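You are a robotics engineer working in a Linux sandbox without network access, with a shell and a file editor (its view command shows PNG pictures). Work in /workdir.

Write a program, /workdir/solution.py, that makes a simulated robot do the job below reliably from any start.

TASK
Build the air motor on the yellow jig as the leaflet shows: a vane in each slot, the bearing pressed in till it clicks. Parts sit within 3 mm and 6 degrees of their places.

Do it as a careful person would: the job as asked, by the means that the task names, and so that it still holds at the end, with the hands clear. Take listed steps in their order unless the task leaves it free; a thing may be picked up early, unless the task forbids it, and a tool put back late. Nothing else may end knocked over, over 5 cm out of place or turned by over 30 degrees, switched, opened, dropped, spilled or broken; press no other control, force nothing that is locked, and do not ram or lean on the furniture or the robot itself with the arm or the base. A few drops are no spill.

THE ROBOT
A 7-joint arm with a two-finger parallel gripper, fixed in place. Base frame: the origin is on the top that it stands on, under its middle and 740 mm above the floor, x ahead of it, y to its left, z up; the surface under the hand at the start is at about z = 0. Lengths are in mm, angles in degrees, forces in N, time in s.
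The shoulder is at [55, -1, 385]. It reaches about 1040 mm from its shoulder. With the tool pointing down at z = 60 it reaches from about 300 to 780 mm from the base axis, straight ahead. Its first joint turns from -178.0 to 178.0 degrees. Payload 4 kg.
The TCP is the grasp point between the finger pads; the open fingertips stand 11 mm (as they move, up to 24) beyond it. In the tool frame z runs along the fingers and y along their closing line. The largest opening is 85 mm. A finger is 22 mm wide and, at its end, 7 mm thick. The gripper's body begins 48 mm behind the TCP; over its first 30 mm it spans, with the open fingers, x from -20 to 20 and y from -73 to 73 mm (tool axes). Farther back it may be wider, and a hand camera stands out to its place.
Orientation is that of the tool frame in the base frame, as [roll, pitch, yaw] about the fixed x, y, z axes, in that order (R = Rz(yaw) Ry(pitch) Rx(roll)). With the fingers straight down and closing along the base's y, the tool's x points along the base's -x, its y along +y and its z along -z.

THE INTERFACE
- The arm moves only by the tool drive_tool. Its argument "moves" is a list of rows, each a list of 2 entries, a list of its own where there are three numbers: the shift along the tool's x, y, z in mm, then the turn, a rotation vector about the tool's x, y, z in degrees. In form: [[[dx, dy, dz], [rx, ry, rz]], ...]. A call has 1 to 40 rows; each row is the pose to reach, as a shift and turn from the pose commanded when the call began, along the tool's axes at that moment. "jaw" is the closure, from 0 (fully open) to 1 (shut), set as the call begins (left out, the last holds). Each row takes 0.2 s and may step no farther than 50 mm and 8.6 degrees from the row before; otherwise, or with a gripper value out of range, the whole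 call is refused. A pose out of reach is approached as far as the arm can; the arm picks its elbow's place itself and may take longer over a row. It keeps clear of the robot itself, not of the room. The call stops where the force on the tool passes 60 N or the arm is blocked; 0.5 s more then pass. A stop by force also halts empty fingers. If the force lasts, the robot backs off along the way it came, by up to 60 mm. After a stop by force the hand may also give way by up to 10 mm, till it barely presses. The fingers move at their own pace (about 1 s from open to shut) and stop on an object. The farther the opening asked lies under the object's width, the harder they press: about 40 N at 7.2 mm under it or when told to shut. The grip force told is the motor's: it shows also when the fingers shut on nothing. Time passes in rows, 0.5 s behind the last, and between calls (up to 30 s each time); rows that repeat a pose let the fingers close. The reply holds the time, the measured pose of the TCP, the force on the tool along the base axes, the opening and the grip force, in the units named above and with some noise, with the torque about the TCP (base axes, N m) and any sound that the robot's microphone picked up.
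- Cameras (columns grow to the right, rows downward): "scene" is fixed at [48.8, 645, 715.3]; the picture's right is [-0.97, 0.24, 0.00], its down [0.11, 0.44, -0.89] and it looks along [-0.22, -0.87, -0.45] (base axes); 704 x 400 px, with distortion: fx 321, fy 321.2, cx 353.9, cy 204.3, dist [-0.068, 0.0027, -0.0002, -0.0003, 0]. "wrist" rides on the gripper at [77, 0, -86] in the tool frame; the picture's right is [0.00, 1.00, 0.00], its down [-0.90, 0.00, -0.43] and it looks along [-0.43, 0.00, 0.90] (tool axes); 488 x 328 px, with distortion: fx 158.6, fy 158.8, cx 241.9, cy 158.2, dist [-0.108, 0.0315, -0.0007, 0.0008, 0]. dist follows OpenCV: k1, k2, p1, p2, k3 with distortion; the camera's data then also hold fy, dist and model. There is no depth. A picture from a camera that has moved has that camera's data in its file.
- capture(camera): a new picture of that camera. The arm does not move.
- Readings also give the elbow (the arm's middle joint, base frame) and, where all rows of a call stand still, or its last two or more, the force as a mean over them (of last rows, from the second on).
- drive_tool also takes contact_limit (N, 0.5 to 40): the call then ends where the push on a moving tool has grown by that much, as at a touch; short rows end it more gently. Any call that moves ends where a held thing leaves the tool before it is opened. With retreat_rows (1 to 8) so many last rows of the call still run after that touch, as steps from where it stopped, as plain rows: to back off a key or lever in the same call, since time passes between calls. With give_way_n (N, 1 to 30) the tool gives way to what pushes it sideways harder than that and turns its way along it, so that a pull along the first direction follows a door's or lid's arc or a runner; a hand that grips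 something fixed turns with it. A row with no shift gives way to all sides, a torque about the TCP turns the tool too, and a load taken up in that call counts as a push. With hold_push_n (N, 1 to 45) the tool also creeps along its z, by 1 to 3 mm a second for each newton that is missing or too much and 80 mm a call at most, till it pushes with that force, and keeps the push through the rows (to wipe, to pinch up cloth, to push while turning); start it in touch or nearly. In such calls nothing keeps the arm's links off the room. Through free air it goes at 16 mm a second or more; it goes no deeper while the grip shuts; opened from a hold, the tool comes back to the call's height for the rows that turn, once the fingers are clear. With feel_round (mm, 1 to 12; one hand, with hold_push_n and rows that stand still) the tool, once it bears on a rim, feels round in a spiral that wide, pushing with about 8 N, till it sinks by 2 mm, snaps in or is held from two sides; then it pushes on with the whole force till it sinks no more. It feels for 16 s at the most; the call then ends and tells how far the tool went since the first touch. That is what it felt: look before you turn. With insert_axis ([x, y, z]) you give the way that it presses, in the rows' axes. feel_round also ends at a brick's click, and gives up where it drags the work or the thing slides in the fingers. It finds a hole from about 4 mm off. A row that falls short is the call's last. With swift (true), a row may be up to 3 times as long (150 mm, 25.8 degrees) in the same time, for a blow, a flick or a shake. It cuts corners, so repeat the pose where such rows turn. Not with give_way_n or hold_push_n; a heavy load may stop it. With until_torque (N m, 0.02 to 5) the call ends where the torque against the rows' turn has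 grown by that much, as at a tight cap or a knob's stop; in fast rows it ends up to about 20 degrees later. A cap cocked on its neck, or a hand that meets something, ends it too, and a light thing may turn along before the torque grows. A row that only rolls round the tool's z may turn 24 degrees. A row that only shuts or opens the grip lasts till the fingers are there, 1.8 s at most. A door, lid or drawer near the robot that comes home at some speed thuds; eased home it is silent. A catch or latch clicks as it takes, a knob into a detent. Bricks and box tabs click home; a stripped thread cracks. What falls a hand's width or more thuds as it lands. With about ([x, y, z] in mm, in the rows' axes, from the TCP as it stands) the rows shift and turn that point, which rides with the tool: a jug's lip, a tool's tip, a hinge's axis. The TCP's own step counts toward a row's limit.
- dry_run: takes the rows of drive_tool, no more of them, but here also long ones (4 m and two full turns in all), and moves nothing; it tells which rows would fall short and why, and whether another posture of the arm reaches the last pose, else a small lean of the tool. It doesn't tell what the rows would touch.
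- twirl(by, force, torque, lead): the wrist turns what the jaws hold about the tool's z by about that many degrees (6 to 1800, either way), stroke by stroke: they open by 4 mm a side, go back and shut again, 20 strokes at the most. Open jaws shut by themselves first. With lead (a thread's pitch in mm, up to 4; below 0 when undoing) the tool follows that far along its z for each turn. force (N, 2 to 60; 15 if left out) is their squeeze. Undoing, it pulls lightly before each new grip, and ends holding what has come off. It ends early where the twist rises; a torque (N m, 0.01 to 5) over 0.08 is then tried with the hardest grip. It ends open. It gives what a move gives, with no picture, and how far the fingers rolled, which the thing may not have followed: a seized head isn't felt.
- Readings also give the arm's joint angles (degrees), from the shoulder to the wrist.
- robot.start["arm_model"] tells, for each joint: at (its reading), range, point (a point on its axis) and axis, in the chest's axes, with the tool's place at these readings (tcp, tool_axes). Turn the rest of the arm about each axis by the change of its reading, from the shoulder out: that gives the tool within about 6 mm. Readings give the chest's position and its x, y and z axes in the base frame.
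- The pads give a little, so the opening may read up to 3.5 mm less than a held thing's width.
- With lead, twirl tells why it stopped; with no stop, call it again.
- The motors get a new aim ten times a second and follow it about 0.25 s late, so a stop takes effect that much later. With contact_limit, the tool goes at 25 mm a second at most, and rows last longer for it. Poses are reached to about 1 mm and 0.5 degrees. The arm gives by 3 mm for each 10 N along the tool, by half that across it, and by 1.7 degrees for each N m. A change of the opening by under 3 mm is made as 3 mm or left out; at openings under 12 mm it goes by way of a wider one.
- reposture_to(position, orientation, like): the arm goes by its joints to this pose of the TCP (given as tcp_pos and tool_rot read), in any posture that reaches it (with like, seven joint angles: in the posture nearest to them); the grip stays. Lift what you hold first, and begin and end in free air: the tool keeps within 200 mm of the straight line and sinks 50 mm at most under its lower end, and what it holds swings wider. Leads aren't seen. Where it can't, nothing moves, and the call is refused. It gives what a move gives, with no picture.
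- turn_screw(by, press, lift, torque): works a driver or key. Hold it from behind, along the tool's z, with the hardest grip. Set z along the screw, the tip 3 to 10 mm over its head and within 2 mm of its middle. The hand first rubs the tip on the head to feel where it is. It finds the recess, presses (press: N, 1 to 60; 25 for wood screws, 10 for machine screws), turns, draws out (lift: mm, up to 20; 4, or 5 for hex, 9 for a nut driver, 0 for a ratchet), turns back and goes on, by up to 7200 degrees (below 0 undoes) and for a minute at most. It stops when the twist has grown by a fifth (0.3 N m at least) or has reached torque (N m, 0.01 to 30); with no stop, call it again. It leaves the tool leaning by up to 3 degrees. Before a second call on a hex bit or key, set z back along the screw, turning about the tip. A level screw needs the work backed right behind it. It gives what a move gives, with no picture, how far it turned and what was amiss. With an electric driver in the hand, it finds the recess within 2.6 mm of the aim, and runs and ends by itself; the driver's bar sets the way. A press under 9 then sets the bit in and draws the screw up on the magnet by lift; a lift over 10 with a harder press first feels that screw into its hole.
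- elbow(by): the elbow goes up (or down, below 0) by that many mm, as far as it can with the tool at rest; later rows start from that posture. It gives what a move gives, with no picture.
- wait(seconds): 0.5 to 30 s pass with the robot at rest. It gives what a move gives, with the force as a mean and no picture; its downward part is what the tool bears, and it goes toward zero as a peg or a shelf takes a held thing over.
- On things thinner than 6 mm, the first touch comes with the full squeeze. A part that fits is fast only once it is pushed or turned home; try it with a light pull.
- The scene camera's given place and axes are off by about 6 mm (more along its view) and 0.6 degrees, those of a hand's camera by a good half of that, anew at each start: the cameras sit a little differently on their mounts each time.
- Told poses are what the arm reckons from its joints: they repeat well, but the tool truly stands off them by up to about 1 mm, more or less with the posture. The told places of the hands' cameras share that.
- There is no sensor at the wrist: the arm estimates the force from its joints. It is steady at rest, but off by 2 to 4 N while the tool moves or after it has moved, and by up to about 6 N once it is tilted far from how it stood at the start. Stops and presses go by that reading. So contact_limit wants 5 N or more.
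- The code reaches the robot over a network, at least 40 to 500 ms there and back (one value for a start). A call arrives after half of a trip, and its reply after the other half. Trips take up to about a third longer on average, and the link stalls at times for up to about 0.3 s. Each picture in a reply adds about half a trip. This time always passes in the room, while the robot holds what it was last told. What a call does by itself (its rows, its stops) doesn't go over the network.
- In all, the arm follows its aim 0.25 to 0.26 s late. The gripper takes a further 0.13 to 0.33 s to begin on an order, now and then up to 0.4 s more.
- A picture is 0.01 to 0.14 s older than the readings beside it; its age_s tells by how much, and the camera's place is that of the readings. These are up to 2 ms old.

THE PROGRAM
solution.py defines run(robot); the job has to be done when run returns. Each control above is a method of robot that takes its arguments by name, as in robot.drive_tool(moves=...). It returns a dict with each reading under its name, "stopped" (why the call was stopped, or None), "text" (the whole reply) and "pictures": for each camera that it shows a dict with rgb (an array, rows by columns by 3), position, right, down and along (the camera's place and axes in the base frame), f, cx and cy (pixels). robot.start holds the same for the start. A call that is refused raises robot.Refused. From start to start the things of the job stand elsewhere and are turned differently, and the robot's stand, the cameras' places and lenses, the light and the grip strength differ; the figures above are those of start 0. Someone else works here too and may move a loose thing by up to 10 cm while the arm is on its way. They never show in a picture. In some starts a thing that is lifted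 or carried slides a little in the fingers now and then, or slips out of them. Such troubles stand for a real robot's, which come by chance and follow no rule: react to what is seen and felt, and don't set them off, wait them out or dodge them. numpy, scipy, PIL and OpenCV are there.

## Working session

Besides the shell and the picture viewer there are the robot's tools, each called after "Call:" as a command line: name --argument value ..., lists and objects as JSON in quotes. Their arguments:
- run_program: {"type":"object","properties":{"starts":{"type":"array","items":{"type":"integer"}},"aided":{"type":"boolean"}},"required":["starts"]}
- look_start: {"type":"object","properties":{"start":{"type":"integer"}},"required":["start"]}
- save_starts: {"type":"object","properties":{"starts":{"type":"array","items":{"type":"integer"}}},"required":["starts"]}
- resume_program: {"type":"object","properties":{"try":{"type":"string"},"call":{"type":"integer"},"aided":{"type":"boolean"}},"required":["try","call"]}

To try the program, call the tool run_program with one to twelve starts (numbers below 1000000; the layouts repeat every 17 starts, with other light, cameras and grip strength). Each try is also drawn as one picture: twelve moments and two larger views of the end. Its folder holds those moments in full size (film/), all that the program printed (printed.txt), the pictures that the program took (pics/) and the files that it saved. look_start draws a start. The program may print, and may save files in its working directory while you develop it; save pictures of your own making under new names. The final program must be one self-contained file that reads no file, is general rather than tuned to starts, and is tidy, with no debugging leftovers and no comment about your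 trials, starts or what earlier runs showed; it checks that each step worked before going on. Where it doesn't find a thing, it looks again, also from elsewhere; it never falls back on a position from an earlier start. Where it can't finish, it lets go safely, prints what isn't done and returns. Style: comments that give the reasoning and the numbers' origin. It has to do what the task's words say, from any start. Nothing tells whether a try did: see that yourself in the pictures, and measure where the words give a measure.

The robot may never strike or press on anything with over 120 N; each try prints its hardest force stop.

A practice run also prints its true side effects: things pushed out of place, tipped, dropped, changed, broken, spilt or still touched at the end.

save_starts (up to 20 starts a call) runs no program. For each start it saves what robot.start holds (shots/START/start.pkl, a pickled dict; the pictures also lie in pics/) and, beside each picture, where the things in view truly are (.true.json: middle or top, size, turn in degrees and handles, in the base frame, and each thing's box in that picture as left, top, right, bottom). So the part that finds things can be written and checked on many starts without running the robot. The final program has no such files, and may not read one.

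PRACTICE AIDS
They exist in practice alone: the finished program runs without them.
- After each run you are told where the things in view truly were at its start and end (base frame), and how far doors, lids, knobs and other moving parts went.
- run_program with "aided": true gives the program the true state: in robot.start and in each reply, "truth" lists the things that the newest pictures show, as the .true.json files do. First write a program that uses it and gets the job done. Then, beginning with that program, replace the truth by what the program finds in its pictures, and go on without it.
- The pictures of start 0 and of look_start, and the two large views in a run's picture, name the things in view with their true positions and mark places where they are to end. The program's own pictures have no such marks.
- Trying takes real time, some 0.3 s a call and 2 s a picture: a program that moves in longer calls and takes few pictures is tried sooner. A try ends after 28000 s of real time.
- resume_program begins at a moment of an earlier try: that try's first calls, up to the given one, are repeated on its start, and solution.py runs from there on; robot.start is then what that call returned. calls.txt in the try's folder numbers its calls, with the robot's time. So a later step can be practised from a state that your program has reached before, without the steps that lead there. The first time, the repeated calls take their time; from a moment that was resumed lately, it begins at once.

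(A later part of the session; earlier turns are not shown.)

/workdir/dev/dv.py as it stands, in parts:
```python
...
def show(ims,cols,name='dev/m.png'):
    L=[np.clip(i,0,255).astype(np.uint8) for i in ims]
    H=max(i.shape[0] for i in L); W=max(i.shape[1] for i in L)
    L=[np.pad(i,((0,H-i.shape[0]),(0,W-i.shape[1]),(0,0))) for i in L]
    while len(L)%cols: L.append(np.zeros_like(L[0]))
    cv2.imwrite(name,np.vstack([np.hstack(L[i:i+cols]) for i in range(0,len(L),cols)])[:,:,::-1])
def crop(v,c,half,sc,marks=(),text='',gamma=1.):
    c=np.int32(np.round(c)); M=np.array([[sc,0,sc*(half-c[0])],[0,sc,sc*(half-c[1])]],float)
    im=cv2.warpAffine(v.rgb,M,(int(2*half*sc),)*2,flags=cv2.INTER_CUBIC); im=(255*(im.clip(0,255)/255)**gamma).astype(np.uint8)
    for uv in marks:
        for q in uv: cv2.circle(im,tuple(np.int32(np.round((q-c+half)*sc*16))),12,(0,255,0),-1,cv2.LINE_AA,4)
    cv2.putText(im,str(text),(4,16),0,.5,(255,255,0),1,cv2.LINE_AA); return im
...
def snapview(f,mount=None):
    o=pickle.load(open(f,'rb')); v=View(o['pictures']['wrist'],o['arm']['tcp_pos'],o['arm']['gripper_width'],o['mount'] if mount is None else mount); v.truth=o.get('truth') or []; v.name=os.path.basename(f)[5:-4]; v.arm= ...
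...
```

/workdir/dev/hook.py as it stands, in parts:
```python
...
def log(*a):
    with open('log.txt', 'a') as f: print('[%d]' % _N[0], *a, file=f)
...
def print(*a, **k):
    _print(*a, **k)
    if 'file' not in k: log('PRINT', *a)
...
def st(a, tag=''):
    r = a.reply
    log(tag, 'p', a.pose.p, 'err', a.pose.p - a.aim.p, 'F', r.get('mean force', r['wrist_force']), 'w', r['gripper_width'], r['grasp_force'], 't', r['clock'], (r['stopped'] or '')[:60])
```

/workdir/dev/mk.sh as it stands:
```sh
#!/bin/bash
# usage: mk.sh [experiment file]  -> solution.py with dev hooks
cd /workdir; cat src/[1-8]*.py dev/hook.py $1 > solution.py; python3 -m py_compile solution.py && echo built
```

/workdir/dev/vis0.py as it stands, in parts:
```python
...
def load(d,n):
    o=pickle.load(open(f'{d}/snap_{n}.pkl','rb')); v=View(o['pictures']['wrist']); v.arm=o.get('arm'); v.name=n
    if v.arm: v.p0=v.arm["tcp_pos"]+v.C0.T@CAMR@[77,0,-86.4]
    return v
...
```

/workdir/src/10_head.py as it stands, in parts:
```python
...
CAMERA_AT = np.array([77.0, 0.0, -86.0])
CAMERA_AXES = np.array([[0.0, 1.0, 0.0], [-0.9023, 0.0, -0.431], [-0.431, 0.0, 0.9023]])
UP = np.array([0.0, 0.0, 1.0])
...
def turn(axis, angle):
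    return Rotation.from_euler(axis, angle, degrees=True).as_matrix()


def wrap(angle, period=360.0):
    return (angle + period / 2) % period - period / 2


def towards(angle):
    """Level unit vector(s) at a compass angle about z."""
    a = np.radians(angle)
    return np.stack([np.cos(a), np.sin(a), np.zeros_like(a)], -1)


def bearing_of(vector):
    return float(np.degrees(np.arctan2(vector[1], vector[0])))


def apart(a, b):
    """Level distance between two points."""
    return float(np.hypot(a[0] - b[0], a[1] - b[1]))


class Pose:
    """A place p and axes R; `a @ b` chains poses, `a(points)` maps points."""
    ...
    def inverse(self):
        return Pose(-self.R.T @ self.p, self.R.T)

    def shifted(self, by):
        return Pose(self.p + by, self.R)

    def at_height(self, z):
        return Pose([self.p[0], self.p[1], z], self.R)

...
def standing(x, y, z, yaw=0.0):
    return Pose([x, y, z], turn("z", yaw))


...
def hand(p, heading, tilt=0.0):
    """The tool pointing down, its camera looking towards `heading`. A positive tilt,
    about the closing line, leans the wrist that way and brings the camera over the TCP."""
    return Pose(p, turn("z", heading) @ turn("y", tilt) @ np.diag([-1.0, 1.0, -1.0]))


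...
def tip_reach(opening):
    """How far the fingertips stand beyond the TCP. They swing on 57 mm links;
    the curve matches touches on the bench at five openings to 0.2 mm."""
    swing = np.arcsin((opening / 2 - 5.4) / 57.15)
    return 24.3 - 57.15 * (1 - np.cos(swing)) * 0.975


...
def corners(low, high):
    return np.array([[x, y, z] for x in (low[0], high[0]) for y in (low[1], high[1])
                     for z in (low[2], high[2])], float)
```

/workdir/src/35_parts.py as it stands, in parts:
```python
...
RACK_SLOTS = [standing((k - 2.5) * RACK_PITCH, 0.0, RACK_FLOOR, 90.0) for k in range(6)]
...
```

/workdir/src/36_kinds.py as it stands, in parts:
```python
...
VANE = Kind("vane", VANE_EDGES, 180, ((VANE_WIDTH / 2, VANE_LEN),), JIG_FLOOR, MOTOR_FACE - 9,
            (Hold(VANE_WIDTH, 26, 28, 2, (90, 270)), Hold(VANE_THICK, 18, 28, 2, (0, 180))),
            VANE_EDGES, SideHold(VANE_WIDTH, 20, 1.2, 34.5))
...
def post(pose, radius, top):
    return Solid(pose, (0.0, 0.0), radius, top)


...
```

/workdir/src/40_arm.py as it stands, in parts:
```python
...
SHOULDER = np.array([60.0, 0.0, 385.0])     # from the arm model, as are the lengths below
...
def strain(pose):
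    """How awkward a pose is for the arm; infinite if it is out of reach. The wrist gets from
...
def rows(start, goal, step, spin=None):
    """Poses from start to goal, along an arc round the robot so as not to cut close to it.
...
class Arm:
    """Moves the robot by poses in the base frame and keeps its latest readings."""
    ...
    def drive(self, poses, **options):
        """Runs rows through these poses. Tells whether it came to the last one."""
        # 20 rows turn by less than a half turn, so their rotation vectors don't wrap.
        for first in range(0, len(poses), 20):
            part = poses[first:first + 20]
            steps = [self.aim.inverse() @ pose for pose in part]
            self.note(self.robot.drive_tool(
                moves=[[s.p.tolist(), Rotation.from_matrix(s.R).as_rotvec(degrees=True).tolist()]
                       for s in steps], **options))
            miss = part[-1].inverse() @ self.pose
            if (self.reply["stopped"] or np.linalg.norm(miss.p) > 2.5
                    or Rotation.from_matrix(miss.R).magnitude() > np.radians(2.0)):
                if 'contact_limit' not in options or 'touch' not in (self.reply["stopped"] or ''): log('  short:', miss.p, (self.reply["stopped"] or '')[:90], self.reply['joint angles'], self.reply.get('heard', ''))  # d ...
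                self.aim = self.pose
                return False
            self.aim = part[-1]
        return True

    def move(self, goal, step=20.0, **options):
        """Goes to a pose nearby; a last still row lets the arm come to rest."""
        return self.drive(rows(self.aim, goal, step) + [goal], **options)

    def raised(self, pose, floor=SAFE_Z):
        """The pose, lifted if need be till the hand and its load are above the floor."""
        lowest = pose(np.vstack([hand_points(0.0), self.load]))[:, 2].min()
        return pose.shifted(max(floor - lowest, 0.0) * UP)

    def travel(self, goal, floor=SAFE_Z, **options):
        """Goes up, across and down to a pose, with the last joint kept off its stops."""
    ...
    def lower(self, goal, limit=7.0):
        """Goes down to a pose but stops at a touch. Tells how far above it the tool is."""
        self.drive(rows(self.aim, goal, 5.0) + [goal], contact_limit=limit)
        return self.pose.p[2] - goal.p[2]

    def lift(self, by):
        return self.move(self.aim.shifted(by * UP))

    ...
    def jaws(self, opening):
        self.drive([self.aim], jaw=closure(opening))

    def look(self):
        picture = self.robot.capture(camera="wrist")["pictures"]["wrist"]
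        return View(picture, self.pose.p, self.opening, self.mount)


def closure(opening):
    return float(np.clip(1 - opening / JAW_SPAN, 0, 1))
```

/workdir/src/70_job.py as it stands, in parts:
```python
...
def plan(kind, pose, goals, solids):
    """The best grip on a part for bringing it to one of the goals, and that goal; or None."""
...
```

View /workdir/dev/m.png

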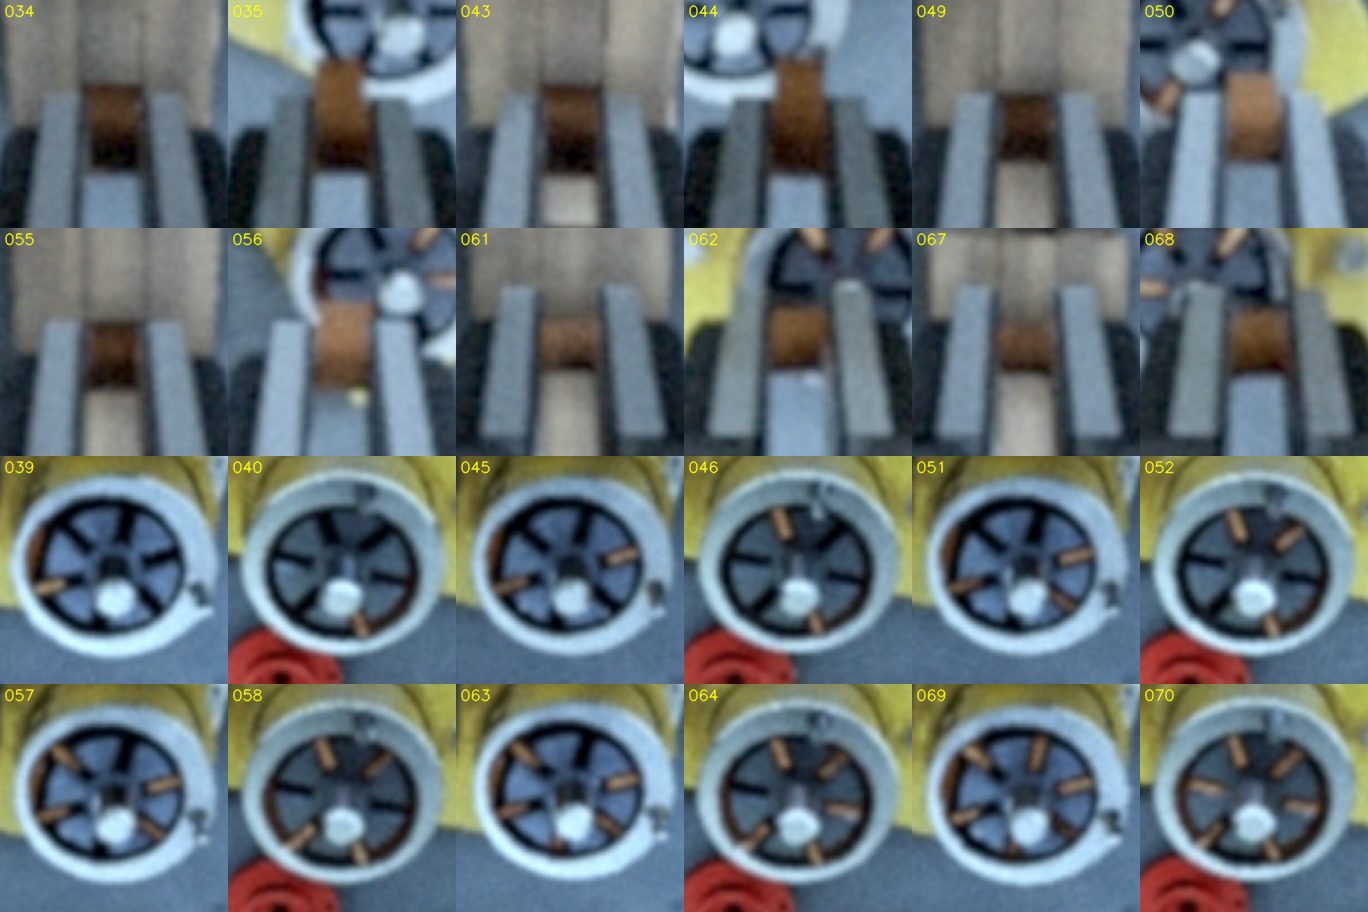

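View /workdir/runs/015_start0/film.png

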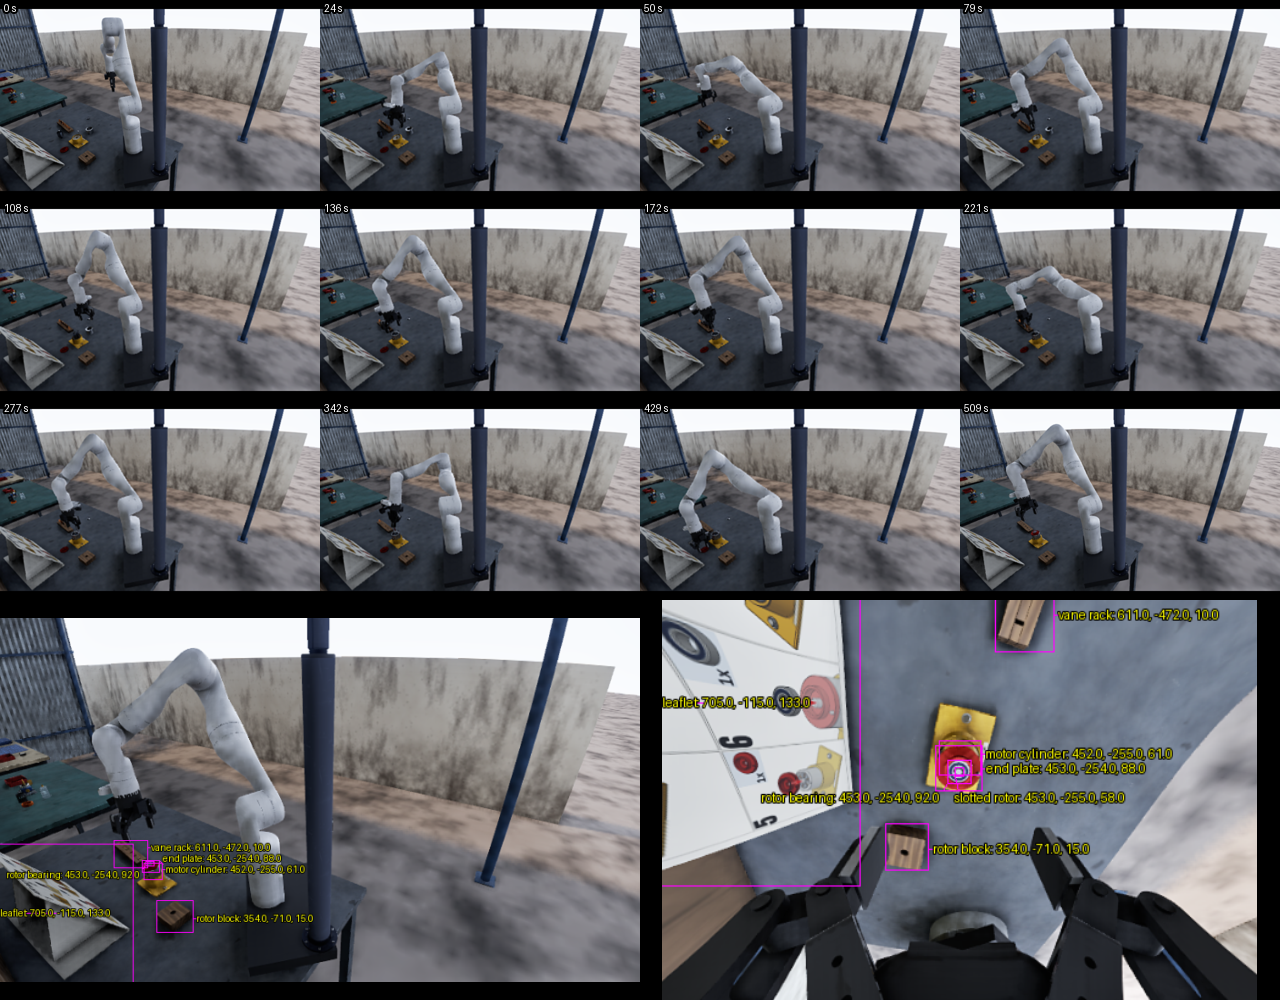

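```bash
cd /workdir; cat > dev/t18.py <<'E'
exec(open('dev/dv.py').read())
d=sys.argv[1]
for f in sorted(glob.glob(d+'/snap_*empty_slots*.pkl'))[-4:]:
    v=snapview(f); print(v.name,(v.rgb.reshape(-1,3).mean(0)/v.colours.reshape(-1,3).mean(0)*100).round(), v.pose if 0 else '')
    R=[t for t in v.truth if t['name']=='slotted rotor'][0]
    print([ (round(apart(t['centre'],R['centre']),1),t['centre'][2],t['tilt']) for t in v.truth if t['name']=='fibre vane'])
for f in sorted(glob.glob(d+'/snap_*.pkl'))[::6]:
    v=snapview(f); print(v.name,(v.rgb.reshape(-1,3).mean(0)/v.colours.reshape(-1,3).mean(0)*100).round())
E
python3 dev/t18.py runs/015_start0
```

```text
063_views_of-empty_slots [ 90. 120. 151.] 
[(18.7, 61.0, 0), (13.6, 61.0, 0), (14.3, 61.0, 0), (17.5, 61.0, 0)]
064_views_of-empty_slots [ 89. 118. 149.] 
[(18.7, 61.0, 0), (13.6, 61.0, 0), (14.3, 61.0, 0), (17.5, 61.0, 0), (13.5, 61.0, 0)]
069_views_of-empty_slots [ 85. 114. 144.] 
[(17.5, 61.0, 0), (13.6, 61.0, 0), (13.3, 61.0, 0), (17.5, 61.0, 0), (12.7, 61.0, 0)]
070_views_of-empty_slots [ 90. 120. 150.] 
[(17.5, 61.0, 0), (13.6, 61.0, 0), (13.3, 61.0, 0), (17.5, 61.0, 0), (13.5, 61.0, 0), (12.7, 61.0, 0)]
001_views-search_jig [ 84. 112. 141.]
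007_measure_jig-__init__ [ 82. 110. 139.]
013_look_down_on-survey [ 84. 111. 139.]
019_views_of-measure [ 86. 115. 145.]
025_views_of-measure [ 81. 109. 137.]
031_views_of-empty_slots [ 82. 110. 139.]
037_views_of-empty_slots [ 87. 116. 147.]
043_look_at_hold-take [100. 134. 167.]
049_look_at_hold-take [ 91. 122. 153.]
055_look_at_hold-take [ 89. 119. 150.]
061_look_at_hold-take [ 84. 113. 142.]
067_look_at_hold-take [ 93. 124. 155.]
073_look_at_hold-take [ 71.  96. 121.]
079_look_at_hold-take [ 95. 127. 161.]
```

```bash
cd /workdir; cat > dev/t18.py <<'E'
exec(open('dev/dv.py').read())
d=sys.argv[1]
for f in sorted(glob.glob(d+'/snap_*.pkl')):
    o=pickle.load(open(f,'rb')); T=o.get('truth') or []
    R=[t for t in T if t['name']=='motor cylinder']
    if not R: continue
    C=standing(*R[0]['centre'],R[0]['yaw']).inverse()
    L=[(round(bearing_of(C(t['centre']))),round(apart(t['centre'],R[0]['centre']),1),t['centre'][2],t['tilt']) for t in T if t['name']=='fibre vane' and apart(t['centre'],R[0]['centre'])<30]
    if L: print(os.path.basename(f)[5:30],sorted(L))
E
python3 dev/t18.py runs/015_start0; python3 dev/t18.py runs/008_start1 | grep done; python3 - <<'E'
import cv2,glob,pickle,numpy as np
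o=pickle.load(open(sorted(glob.glob('/workdir/runs/015_start0/snap_*.pkl'))[12],'rb'))
print(glob.glob('/workdir/pics/*')[:20])
E
```

```text
035_look_at_hold-set_in.p [(114, 13.9, 125.0, 1)]
036_views_of-empty_slots. [(116, 18.0, 61.0, 0)]
037_views_of-empty_slots. [(116, 18.0, 61.0, 0)]
039_views_of-empty_slots. [(116, 18.0, 61.0, 0)]
040_views_of-empty_slots. [(116, 18.0, 61.0, 0)]
044_look_at_hold-set_in.p [(-53, 15.1, 125.0, 1), (116, 18.0, 61.0, 0)]
045_views_of-empty_slots. [(-57, 13.3, 61.0, 0), (118, 19.0, 61.0, 0)]
046_views_of-empty_slots. [(-57, 13.3, 61.0, 0), (118, 19.0, 61.0, 0)]
050_look_at_hold-set_in.p [(-116, 12.6, 126.0, 1), (-57, 13.3, 61.0, 0), (118, 19.0, 61.0, 0)]
051_views_of-empty_slots. [(-121, 13.3, 61.0, 0), (-57, 13.3, 61.0, 0), (118, 19.0, 61.0, 0)]
052_views_of-empty_slots. [(-121, 13.3, 61.0, 0), (-57, 13.3, 61.0, 0), (118, 19.0, 61.0, 0)]
056_look_at_hold-set_in.p [(-121, 13.3, 61.0, 0), (-57, 13.3, 61.0, 0), (58, 14.3, 126.0, 1)]
057_views_of-empty_slots. [(-121, 13.3, 61.0, 0), (-57, 13.3, 61.0, 0), (59, 18.4, 61.0, 0), (118, 19.0, 61.0, 0)]
058_views_of-empty_slots. [(-121, 13.3, 61.0, 0), (-57, 13.3, 61.0, 0), (59, 18.4, 61.0, 0), (118, 19.0, 61.0, 0)]
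062_look_at_hold-set_in.p [(59, 18.4, 61.0, 0), (118, 19.0, 61.0, 0), (178, 12.0, 126.0, 1)]
063_views_of-empty_slots. [(-121, 13.3, 61.0, 0), (-57, 13.3, 61.0, 0), (59, 18.4, 61.0, 0), (118, 19.0, 61.0, 0)]
064_views_of-empty_slots. [(-121, 13.3, 61.0, 0), (-57, 13.3, 61.0, 0), (59, 18.4, 61.0, 0), (118, 19.0, 61.0, 0), (175, 12.8, 61.0, 0)]
068_look_at_hold-set_in.p [(6, 15.6, 126.0, 2), (59, 18.4, 61.0, 0), (118, 19.0, 61.0, 0), (175, 12.8, 61.0, 0)]
069_views_of-empty_slots. [(-121, 12.4, 61.0, 0), (-58, 13.3, 61.0, 0), (3, 13.5, 61.0, 0), (58, 18.4, 61.0, 0), (119, 17.7, 61.0, 0)]
070_views_of-empty_slots. [(-121, 12.4, 61.0, 0), (-58, 13.3, 61.0, 0), (3, 13.5, 61.0, 0), (58, 18.4, 61.0, 0), (119, 17.7, 61.0, 0), (174, 12.8, 61.0, 0)]
071_views_of-measure.pkl [(119, 17.7, 61.0, 0)]
072_views_of-measure.pkl [(-121, 12.4, 61.0, 0), (-58, 13.3, 61.0, 0), (3, 13.5, 61.0, 0), (58, 18.4, 61.0, 0), (119, 17.7, 61.0, 0), (174, 12.8, 61.0, 0)]
073_look_at_hold-take.pkl [(58, 18.4, 61.0, 0), (174, 12.8, 61.0, 0)]
074_look_at_hold-set_in.p [(58, 18.4, 61.0, 0), (119, 17.7, 61.0, 0)]
v1_done.pkl [(116, 12.6, 61.0, 0)]
v2_done.pkl [(116, 12.6, 61.0, 0)]
v3_done.pkl [(-118, 12.6, 61.0, 0)]
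v4_done.pkl [(-58, 14.3, 61.0, 0), (116, 12.6, 61.0, 0)]
v5_done.pkl [(-122, 12.4, 61.0, 0), (-59, 13.3, 61.0, 0), (-4, 13.5, 61.0, 0), (116, 12.6, 61.0, 0)]
v_done1.pkl [(-122, 12.4, 61.0, 0), (-59, 13.3, 61.0, 0), (-4, 13.5, 61.0, 0), (116, 12.6, 61.0, 0)]
v_done2.pkl [(-122, 12.4, 61.0, 0), (-59, 13.3, 61.0, 0), (-4, 13.5, 61.0, 0), (116, 12.6, 61.0, 0)]
[]
```

```bash
cd /workdir; for d in runs/00[2-6]*; do echo $d $(ls $d | grep snap | sed 's/snap_//;s/.pkl//' | tr '\n' ' ' | cut -c1-500); done
```

```text
runs/002_start1
runs/003_start1 B0 C0 E0 J0 J1 J2 J3 K0 L0 L1 L2 L3 L4 L5 L6 L7 R0 R1 V0 V1
runs/004_start1 a115 a160 a205 a25 a250 a295 a70 b115 b205 b25 b295 c115 c205 c25 c295 d160
runs/005_start1 B0 B1 B2 B3 C0 C1 C2 C3 C4 C5 E0 E1 E2 E3 E4 E5 G0 G100 G30 G50 G70 G85 G90 G95 R0 R1 R2 R3 R4 R5 V0 V1 V2 V3 V4 V5
runs/006_start1 t0 t1 t10 t11 t2 t3 t4 t5 t6 t7 t8 t9
```

```bash
cd /workdir; cat > dev/t19.py <<'E'
exec(open('dev/dv.py').read())
ims=[]
for k in range(8):
    o=pickle.load(open(f'runs/003_start1/snap_L{k}.pkl','rb')); ims.append(o['pictures']['wrist']['rgb'])
show(ims,3)
E
python3 dev/t19.py
```

```text
(no output)
```

View /workdir/dev/m.png

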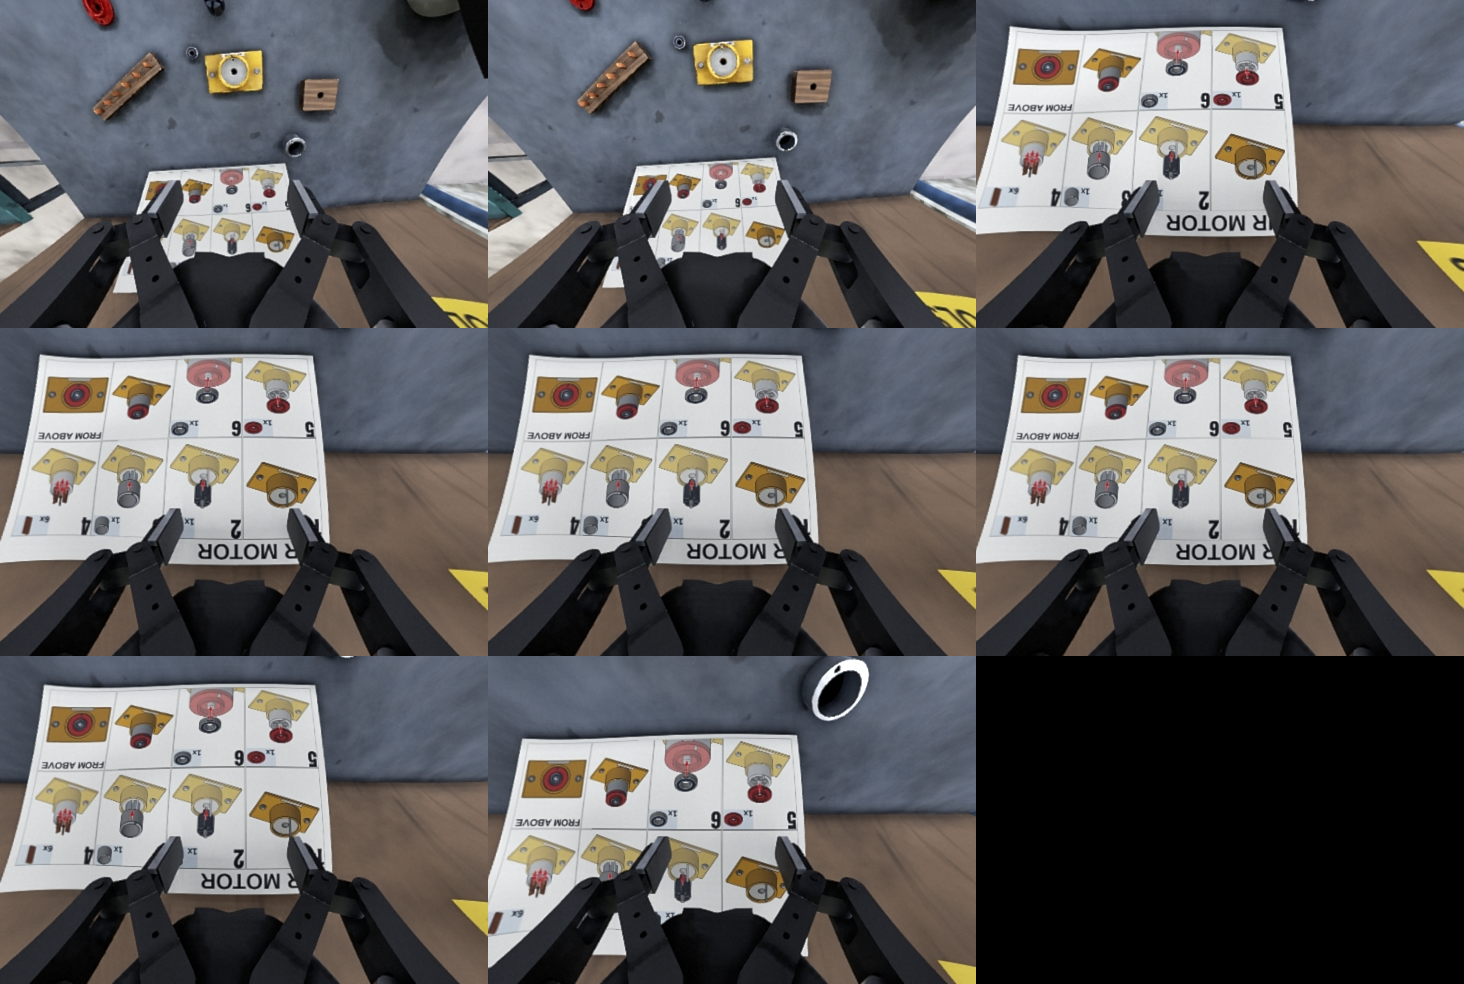

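```bash
cd /workdir; grep -n "capture" runs/015_start0/calls.txt | sed -n '67,70p' | cut -c1-150; sed -n '200,214p' runs/015_start0/calls.txt | cut -c1-150
cat > dev/e6.py <<'E'
def vanes(v):
    R=[t for t in v.truth if t['name']=='motor cylinder'][0]; C=standing(*R['centre'],R['yaw']).inverse()
    log(sorted((round(bearing_of(C(t['centre']))),round(apart(t['centre'],R['centre']),1),t['centre'][2],t['tilt']) for t in v.truth if t['name']=='fibre vane'), [(t['centre'],t['yaw'],t['tilt']) for t in v.truth if t['name'] in ('slotted rotor','motor cylinder')])
def run(robot):
    a = Arm(robot); a.mount = np.array([-4.6,-1.6,8.2,0,-0.2,-0.3])
    J = standing(452.5,-254.3,0,-45)
    L = standing(705,-115,0,-41) @ Pose([0,-96,0]) @ Pose(R=turn('x',54.))
    for n,(x,y) in enumerate([(-157,62),(-150,70),(157,195),(150,203)]):
        P = L([x,y,0]); axes = hand((0,0,0), 49, -28.5).R
        g = Pose(P - axes @ (CAMERA_AT + 148*CAMERA_AXES[2]), axes)
        log(n, g.p, strain(g))
        try:
            a.travel(g.shifted(L.R[:,2]*40), 100 if n!=2 else 220, jaw=0); a.move(g, contact_limit=6); a.look(f'L{n}'); a.move(g.shifted(L.R[:,2]*40))
        except Trouble as t: log(t)
    h0 = bearing_of(J.p-SHOULDER)+180
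    a.travel(hand(J([0,0,125]), h0), 200); a.travel(hand(J([0,0,125]), h0)); vanes(a.look('m0'))
    g = hand(J([0,0,92.8+tip_reach(10)]), h0-120)
    a.travel(a.raised(g), jaw=closure(24)); log(a.lower(g)); a.jaws(0); st(a,'shut')
    for k in range(4):
        a.drive(rows(a.aim, hand(g.p, h0-120+60*(k+1)), 10)+[hand(g.p, h0-120+60*(k+1))]); st(a,'turned'); log(a.reply['ft_torque'])
    a.jaws(24); a.lift(20); a.travel(hand(J([0,0,125]), h0), jaw=0); vanes(a.look('m1'))
E
dev/mk.sh dev/e6.py
```

```text
188:188 375.4 s capture
190:190 380.2 s capture
197:197 408.9 s capture
199:199 412.7 s capture
200 416.8 s drive_tool
201 416.9 s capture
202 420.7 s drive_tool
203 420.8 s capture
204 424.6 s drive_tool
205 429.3 s drive_tool
206 430.1 s drive_tool
207 431.6 s drive_tool
208 431.7 s capture
209 435.9 s drive_tool
210 436.0 s capture
211 437.2 s drive_tool
212 439.2 s drive_tool
213 440.9 s drive_tool
214 441.9 s drive_tool
built
```

Call:
resume_program --try "runs/015_start0" --call 200 --aided true

```text
start 0: the program ran to its end; ended at 474 s after 26 calls; force stops 0; side effects: none; picture: runs/016_start0/film.png
truly, at the start (base frame, mm): slotted rotor middle [591.0, -326.0, 38.0], turned -67.0 degrees; motor cylinder middle [387.0, -353.0, 19.0], turned 144.0 degrees; end plate middle [528.0, -187.0, 8.0], turned -117.0 degrees; rotor bearing middle [443.0, -565.0, 4.0], turned -164.0 degrees
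truly, at the end (base frame, mm): slotted rotor middle [452.0, -254.0, 58.0], turned -176.0 degrees; motor cylinder middle [452.0, -255.0, 61.0], turned -44.0 degrees; fibre vane middle [446.0, -267.0, 61.0], turned -121.0 degrees; fibre vane middle [461.0, -238.0, 61.0], turned -121.0 degrees; fibre vane middle [469.0, -253.0, 61.0], turned 178.0 degrees; fibre vane middle [438.0, -255.0, 61.0], turned 180.0 degrees; fibre vane middle [461.0, -267.0, 61.0], turned -61.0 degrees; end plate middle [528.0, -187.0, 8.0], turned -117.0 degrees; rotor bearing middle [443.0, -565.0, 4.0], turned -164.0 degrees; rotor block middle [354.0, -71.0, 15.0], turned -45.0 degrees; leaflet middle [705.0, -115.0, 133.0], turned -41.0 degrees; vane rack middle [611.0, -472.0, 10.0], turned -49.0 degrees
```

```bash
cd /workdir; d=$(ls -d runs/016*); cat $d/log.txt | cut -c1-330; cat > dev/t19.py <<'E'
exec(open('dev/dv.py').read())
ims=[]
for f in sorted(glob.glob('runs/016*/snap_L*.pkl')):
    v=snapview(f); ims.append(crop(v,v.centre,45,7)[::-1,::-1].copy())
show(ims,2)
E
python3 dev/t19.py
```

```text
[0] 0 [540.2 -65.3  98.2] 2.373724998315656
[1] 1 [548.5 -66.3 104.7] 2.374144158601953
[2] 2 [ 828.4 -212.3  205.8] inf
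[2]   short: [-1.1 12.  -7.7]  [-28.4, 80.5, -33.6, 1.1, 5.8, 91.2, -105.7] 
[2] the arm stopped on its way
[2] 3 [ 826.2 -204.2  212.3] inf
[2]   short: [1.6 5.9 1.2]  [-28.0, 80.5, -33.4, 1.5, 5.7, 90.5, -106.1] 
[2] the arm stopped on its way
[3] [(-121, 12.4, 61.0, 0), (-58, 13.3, 61.0, 0), (3, 13.5, 61.0, 0), (58, 18.4, 61.0, 0), (119, 17.7, 61.0, 0)] [([453.0, -255.0, 58.0], 14.0, 0), ([452.0, -255.0, 61.0], -45.0, 0)]
[3] 0.10136484611172136
[3] shut p [ 452.8 -255.4  117.2] err [ 0.3 -1.1  0.1] F [-0.67, 0.06, 0.67] w 8.7 40.0 t 454.9 
[3] turned p [ 452.5 -255.4  117.2] err [ 0.  -1.1  0.1] F [-1.4, 0.9, -0.1] w 8.7 39.9 t 457.4 
[3] [0.04, -0.01, 0.06]
[3] turned p [ 452.8 -255.3  117.2] err [ 0.3 -1.   0.1] F [-2.4, 1.4, 0.5] w 8.7 40.0 t 459.8 
[3] [-0.03, -0.3, -0.06]
[3]   short: [-0.6  2.4 -2.3] stopped in row 9: the held thing left the tool; the commanded pose is now the measured one [-60.8, 54.1, -45.5, 100.9, 51.4, 47.8, 17.6] 
[3] turned p [ 453.  -256.7  119.4] err [0. 0. 0.] F [-0.7, 1.7, 1.0] w 0.0 32.3 t 462.5 stopped in row 9: the held thing left the tool; the commande
[3] [-0.27, 0.03, 0.02]
[3] turned p [ 453.2 -254.5  119.2] err [ 0.7 -0.2  2.1] F [-1.2, -0.1, 6.5] w 0.0 32.2 t 465.0 
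[3] [0.15, -0.16, -0.04]
[4] [(-136, 14.0, 61.0, 0), (-73, 13.4, 61.0, 0), (-9, 15.0, 61.0, 0), (51, 17.1, 61.0, 0), (106, 19.2, 61.0, 0)] [([452.0, -254.0, 58.0], -176.0, 0), ([452.0, -255.0, 61.0], -44.0, 0)]
```

View /workdir/dev/m.png

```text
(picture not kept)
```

```bash
cd /workdir; grep -n "capture" runs/015_start0/calls.txt | sed -n '21,24p' | cut -c1-150
cat > dev/e7.py <<'E'
def vanes(v, R):
    C=R.inverse()
    return sorted((round(bearing_of(C(t['centre'])))%360,round(apart(t['centre'],R.p),1),t['centre'][2],t['tilt']) for t in v.truth if t['name']=='fibre vane' and apart(t['centre'],R.p)<60)
CASES = [(12.7,26,9),(12.7,13.5,9),(14,26,9),(14,13.5,9),(13.2,26,9),(13.2,13.5,9)]
def run(robot):
    a = Arm(robot); a.mount = np.array([-4.6,-1.6,8.2,0,-0.2,-0.3])
    J = standing(452.5,-254.3,0,-45); rack = standing(611.8,-471.9,0,-48.7); R = standing(452.5,-254.4,20,15.1)
    h0 = bearing_of(J.p-SHOULDER)+180
    for k,(r,op,depth) in enumerate(CASES):
        pose = rack @ RACK_SLOTS[k]
        slot = R @ standing(*(r*towards(60*k)), 60*k); slot = slot.at_height(80-depth)
        grip, goal = plan(VANE, pose, [slot, slot @ standing(0,0,0,180)], [post(Pose(),5000,-1)])
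        g = pose @ grip.pose
        a.load = np.zeros((0,3)); a.travel(a.raised(g), jaw=closure(26)); a.lower(g); a.jaws(0)
        held = a.pose.inverse() @ pose; held = held.shifted([0,-held(19*UP)[1],0]); a.load = held(corners((-5,-5,0),(5,5,38)))
        t = goal @ held.inverse(); a.travel(a.raised(t))
        for dx in (0,.8,-.8,1.6,-1.6):
            tt = t.shifted(dx*slot.R[:,1]); a.move(tt.at_height(a.aim.p[2])); left = a.lower(tt)
            if left < 3: break
            a.lift(3)
        e = slot.inverse() @ a.pose @ held
        log(k, (r,op), 'dx', dx, 'left %.1f' % left, 'err rad/tang/z', e.p, 'F', slot.R.T @ a.reply['wrist_force'], 'w', a.opening)
        a.jaws(op); a.load = np.zeros((0,3)); a.lift(15); a.travel(hand(J([0,0,125]), h0), jaw=0); log('  ->', vanes(a.look(f'm{k}'), R))
E
sed -i "s/if 'contact_limit' not in options or 'touch' not in (self.reply\[\"stopped\"\] or '')/if 'changed by as much' not in (self.reply[\"stopped\"] or '')/" src/40_arm.py
python3 - <<'E'
p='/workdir/src/40_arm.py'; s=open(p).read()
s=s.replace('''np.linalg.norm(miss.p) > 2.5
                    or Rotation.from_matrix(miss.R).magnitude() > np.radians(2.0)):''','''np.linalg.norm(miss.p) > 5.0
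                    or Rotation.from_matrix(miss.R).magnitude() > np.radians(3.0)):''')
open(p,'w').write(s)
E
dev/mk.sh dev/e7.py
```

```text
44:44 77.6 s capture
50:50 90.0 s capture
52:52 93.8 s capture
54:54 98.5 s capture
built
```

Call:
resume_program --try "runs/015_start0" --call 51 --aided true

```text
start 0: the program ran to its end; ended at 231 s after 60 calls; force stops 0; side effects: none; picture: runs/017_start0/film.png
truly, at the start (base frame, mm): slotted rotor middle [591.0, -326.0, 38.0], turned -67.0 degrees; motor cylinder middle [387.0, -353.0, 19.0], turned 144.0 degrees; end plate middle [528.0, -187.0, 8.0], turned -117.0 degrees; rotor bearing middle [443.0, -565.0, 4.0], turned -164.0 degrees
truly, at the end (base frame, mm): slotted rotor middle [452.0, -255.0, 58.0], turned 13.0 degrees; motor cylinder middle [387.0, -353.0, 19.0], turned 144.0 degrees; fibre vane middle [465.0, -251.0, 61.0], turned 14.0 degrees; fibre vane middle [456.0, -242.0, 61.0], turned 72.0 degrees; fibre vane middle [440.0, -242.0, 61.0], turned 133.0 degrees; fibre vane middle [439.0, -258.0, 61.0], turned 18.0 degrees; fibre vane middle [449.0, -267.0, 61.0], turned 74.0 degrees; fibre vane middle [461.0, -264.0, 61.0], turned 133.0 degrees; end plate middle [528.0, -187.0, 8.0], turned -117.0 degrees; rotor bearing middle [443.0, -565.0, 4.0], turned -164.0 degrees; rotor block middle [354.0, -71.0, 15.0], turned -45.0 degrees; leaflet middle [705.0, -115.0, 133.0], turned -41.0 degrees; vane rack middle [611.0, -471.0, 10.0], turned -49.0 degrees
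```

```bash
cd /workdir; d=$(ls -d runs/017*); grep -v plan $d/log.txt | cut -c1-230
```

```text
[0] 0 (12.7, 26) dx 0 left -0.2 err rad/tang/z [-0.2  0.3 -0.2] F [0.3 1.  0.4] w 9.9
[1]   -> [(356, 12.7, 61.0, 0)]
[1] 1 (12.7, 13.5) dx 0 left 0.4 err rad/tang/z [0.2 0.6 0.4] F [0.4 1.8 0.6] w 9.9
[2]   -> [(0, 13.0, 61.0, 0), (64, 12.6, 61.0, 0)]
[2] 2 (14, 26) dx 0 left -0.4 err rad/tang/z [ 0.5 -0.1 -0.4] F [ 0.5  1.9 -0.1] w 9.9
[3]   -> [(0, 13.0, 61.0, 0), (59, 12.9, 61.0, 0)]
[3] 3 (14, 13.5) dx 0 left 0.2 err rad/tang/z [-0.2 -0.3  0.2] F [ 1.1 -0.1  0.2] w 9.9
[4]   -> [(0, 13.0, 61.0, 0), (59, 12.9, 61.0, 0), (180, 14.0, 61.0, 0)]
[4] 4 (13.2, 26) dx 0 left 0.8 err rad/tang/z [ 0.2 -0.2  0.8] F [ 0.7 -0.4  1.1] w 9.9
[5]   -> [(0, 13.0, 61.0, 0), (59, 12.9, 61.0, 0), (180, 14.0, 61.0, 0), (239, 13.1, 61.0, 0)]
[5] 5 (13.2, 13.5) dx 0 left 0.5 err rad/tang/z [-0.5  0.2  0.5] F [-0.6  1.3  2.1] w 9.9
[6]   -> [(0, 13.0, 61.0, 0), (59, 12.9, 61.0, 0), (120, 17.6, 61.0, 0), (180, 14.0, 61.0, 0), (239, 13.1, 61.0, 0), (296, 12.8, 61.0, 0)]
```

```bash
cd /workdir; sed -i 's/^CASES = .*/CASES = [(14.6,13.5,9),(14.6,13.5,9),(14.6,13.5,9),(12.0,26,9),(11.5,26,9),(14.6,26,9)]/' dev/e7.py; dev/mk.sh dev/e7.py
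```

```text
built
```

Call:
resume_program --try "runs/015_start0" --call 51 --aided true

```text
start 0: the program ran to its end; ended at 232 s after 60 calls; force stops 0; side effects: none; picture: runs/018_start0/film.png
truly, at the start (base frame, mm): slotted rotor middle [591.0, -326.0, 38.0], turned -67.0 degrees; motor cylinder middle [387.0, -353.0, 19.0], turned 144.0 degrees; end plate middle [528.0, -187.0, 8.0], turned -117.0 degrees; rotor bearing middle [443.0, -565.0, 4.0], turned -164.0 degrees
truly, at the end (base frame, mm): slotted rotor middle [453.0, -254.0, 58.0], turned 14.0 degrees; motor cylinder middle [387.0, -353.0, 19.0], turned 144.0 degrees; fibre vane middle [467.0, -251.0, 61.0], turned 14.0 degrees; fibre vane middle [457.0, -240.0, 61.0], turned 76.0 degrees; fibre vane middle [309.0, -262.0, 2.0], turned -137.0 degrees; fibre vane middle [431.0, -353.0, 2.0], turned 146.0 degrees; fibre vane middle [462.0, -264.0, 61.0], turned 134.0 degrees; end plate middle [528.0, -187.0, 8.0], turned -117.0 degrees; rotor bearing middle [443.0, -565.0, 4.0], turned -164.0 degrees; rotor block middle [354.0, -71.0, 15.0], turned -45.0 degrees; leaflet middle [705.0, -115.0, 133.0], turned -41.0 degrees; vane rack middle [611.0, -471.0, 10.0], turned -49.0 degrees
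```

```bash
cd /workdir; d=$(ls -d runs/018*); grep -v plan $d/log.txt | cut -c1-230
```

```text
[0] 0 (14.6, 13.5) dx 0 left 0.3 err rad/tang/z [-0.4  0.6  0.3] F [-0.3  0.4  0.1] w 9.9
[1]   -> [(2, 15.2, 61.0, 0)]
[1] 1 (14.6, 13.5) dx 0 left 0.4 err rad/tang/z [0.3 0.3 0.4] F [-0.3  1.1  0.6] w 9.9
[2]   -> [(2, 15.2, 61.0, 0), (58, 15.1, 61.0, 0)]
[2] 2 (14.6, 13.5) dx 0 left 0.2 err rad/tang/z [0.5 0.  0.2] F [0.6 1.4 1.6] w 9.9
[3]   -> [(2, 15.2, 61.0, 0), (58, 15.1, 61.0, 0)]
[3] 3 (12.0, 26) dx 0 left 0.1 err rad/tang/z [ 0.6 -0.7  0.1] F [-0.3  0.5  1.3] w 9.9
[4]   -> [(2, 15.2, 61.0, 0), (58, 15.1, 61.0, 0)]
[4] 4 (11.5, 26) dx 0 left 0.4 err rad/tang/z [-0.2 -0.5  0.4] F [ 1.9 -0.1  2. ] w 9.9
[5]   -> [(58, 15.1, 61.0, 0), (358, 14.9, 61.0, 0)]
[5] 5 (14.6, 26) dx 0 left 0.3 err rad/tang/z [-0.5  0.3  0.3] F [-1.2  1.1  2.8] w 9.9
[6]   -> [(58, 15.1, 61.0, 0), (300, 13.5, 61.0, 0), (358, 14.9, 61.0, 0)]
```

```bash
cd /workdir; python3 - <<'E'
p='dev/e7.py'; s=open(p).read()
s=s.replace("        a.jaws(op); a.load = np.zeros((0,3)); a.lift(15);","""        def near(n):
            v = a.look(f'{n}{k}'); log('    ', n, [(slot.inverse()(t['centre']) - [0,0,19], t['tilt'], round(wrap(t['yaw']-slot.yaw,180))) for t in v.truth if t['name']=='fibre vane' and apart(t['centre'],slot.p)<9], 'rotor', [t['yaw'] for t in v.truth if t['name']=='slotted rotor'])
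        near('in'); a.jaws(op); near('open'); a.load = np.zeros((0,3)); a.lift(15); near('lift');""")
open(p,'w').write(s)
E
dev/mk.sh dev/e7.py
```

```text
built
```

Call:
resume_program --try "runs/015_start0" --call 51 --aided true

```text
start 0: the program ran to its end; ended at 238 s after 81 calls; force stops 0; side effects: none; picture: runs/019_start0/film.png
truly, at the start (base frame, mm): slotted rotor middle [591.0, -326.0, 38.0], turned -67.0 degrees; motor cylinder middle [387.0, -353.0, 19.0], turned 144.0 degrees; end plate middle [528.0, -187.0, 8.0], turned -117.0 degrees; rotor bearing middle [443.0, -565.0, 4.0], turned -164.0 degrees
truly, at the end (base frame, mm): slotted rotor middle [452.0, -255.0, 58.0], turned 13.0 degrees; motor cylinder middle [387.0, -353.0, 19.0], turned 144.0 degrees; fibre vane middle [469.0, -250.0, 61.0], turned 15.0 degrees; fibre vane middle [479.0, -150.0, 2.0], turned -1.0 degrees; fibre vane middle [440.0, -258.0, 61.0], turned 14.0 degrees; fibre vane middle [424.0, -366.0, 5.0], turned 75.0 degrees; fibre vane middle [557.0, -360.0, 2.0], turned 54.0 degrees; end plate middle [528.0, -187.0, 8.0], turned -117.0 degrees; rotor bearing middle [443.0, -565.0, 4.0], turned -164.0 degrees; rotor block middle [354.0, -71.0, 15.0], turned -45.0 degrees; leaflet middle [705.0, -115.0, 133.0], turned -41.0 degrees; vane rack middle [611.0, -471.0, 10.0], turned -49.0 degrees
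```

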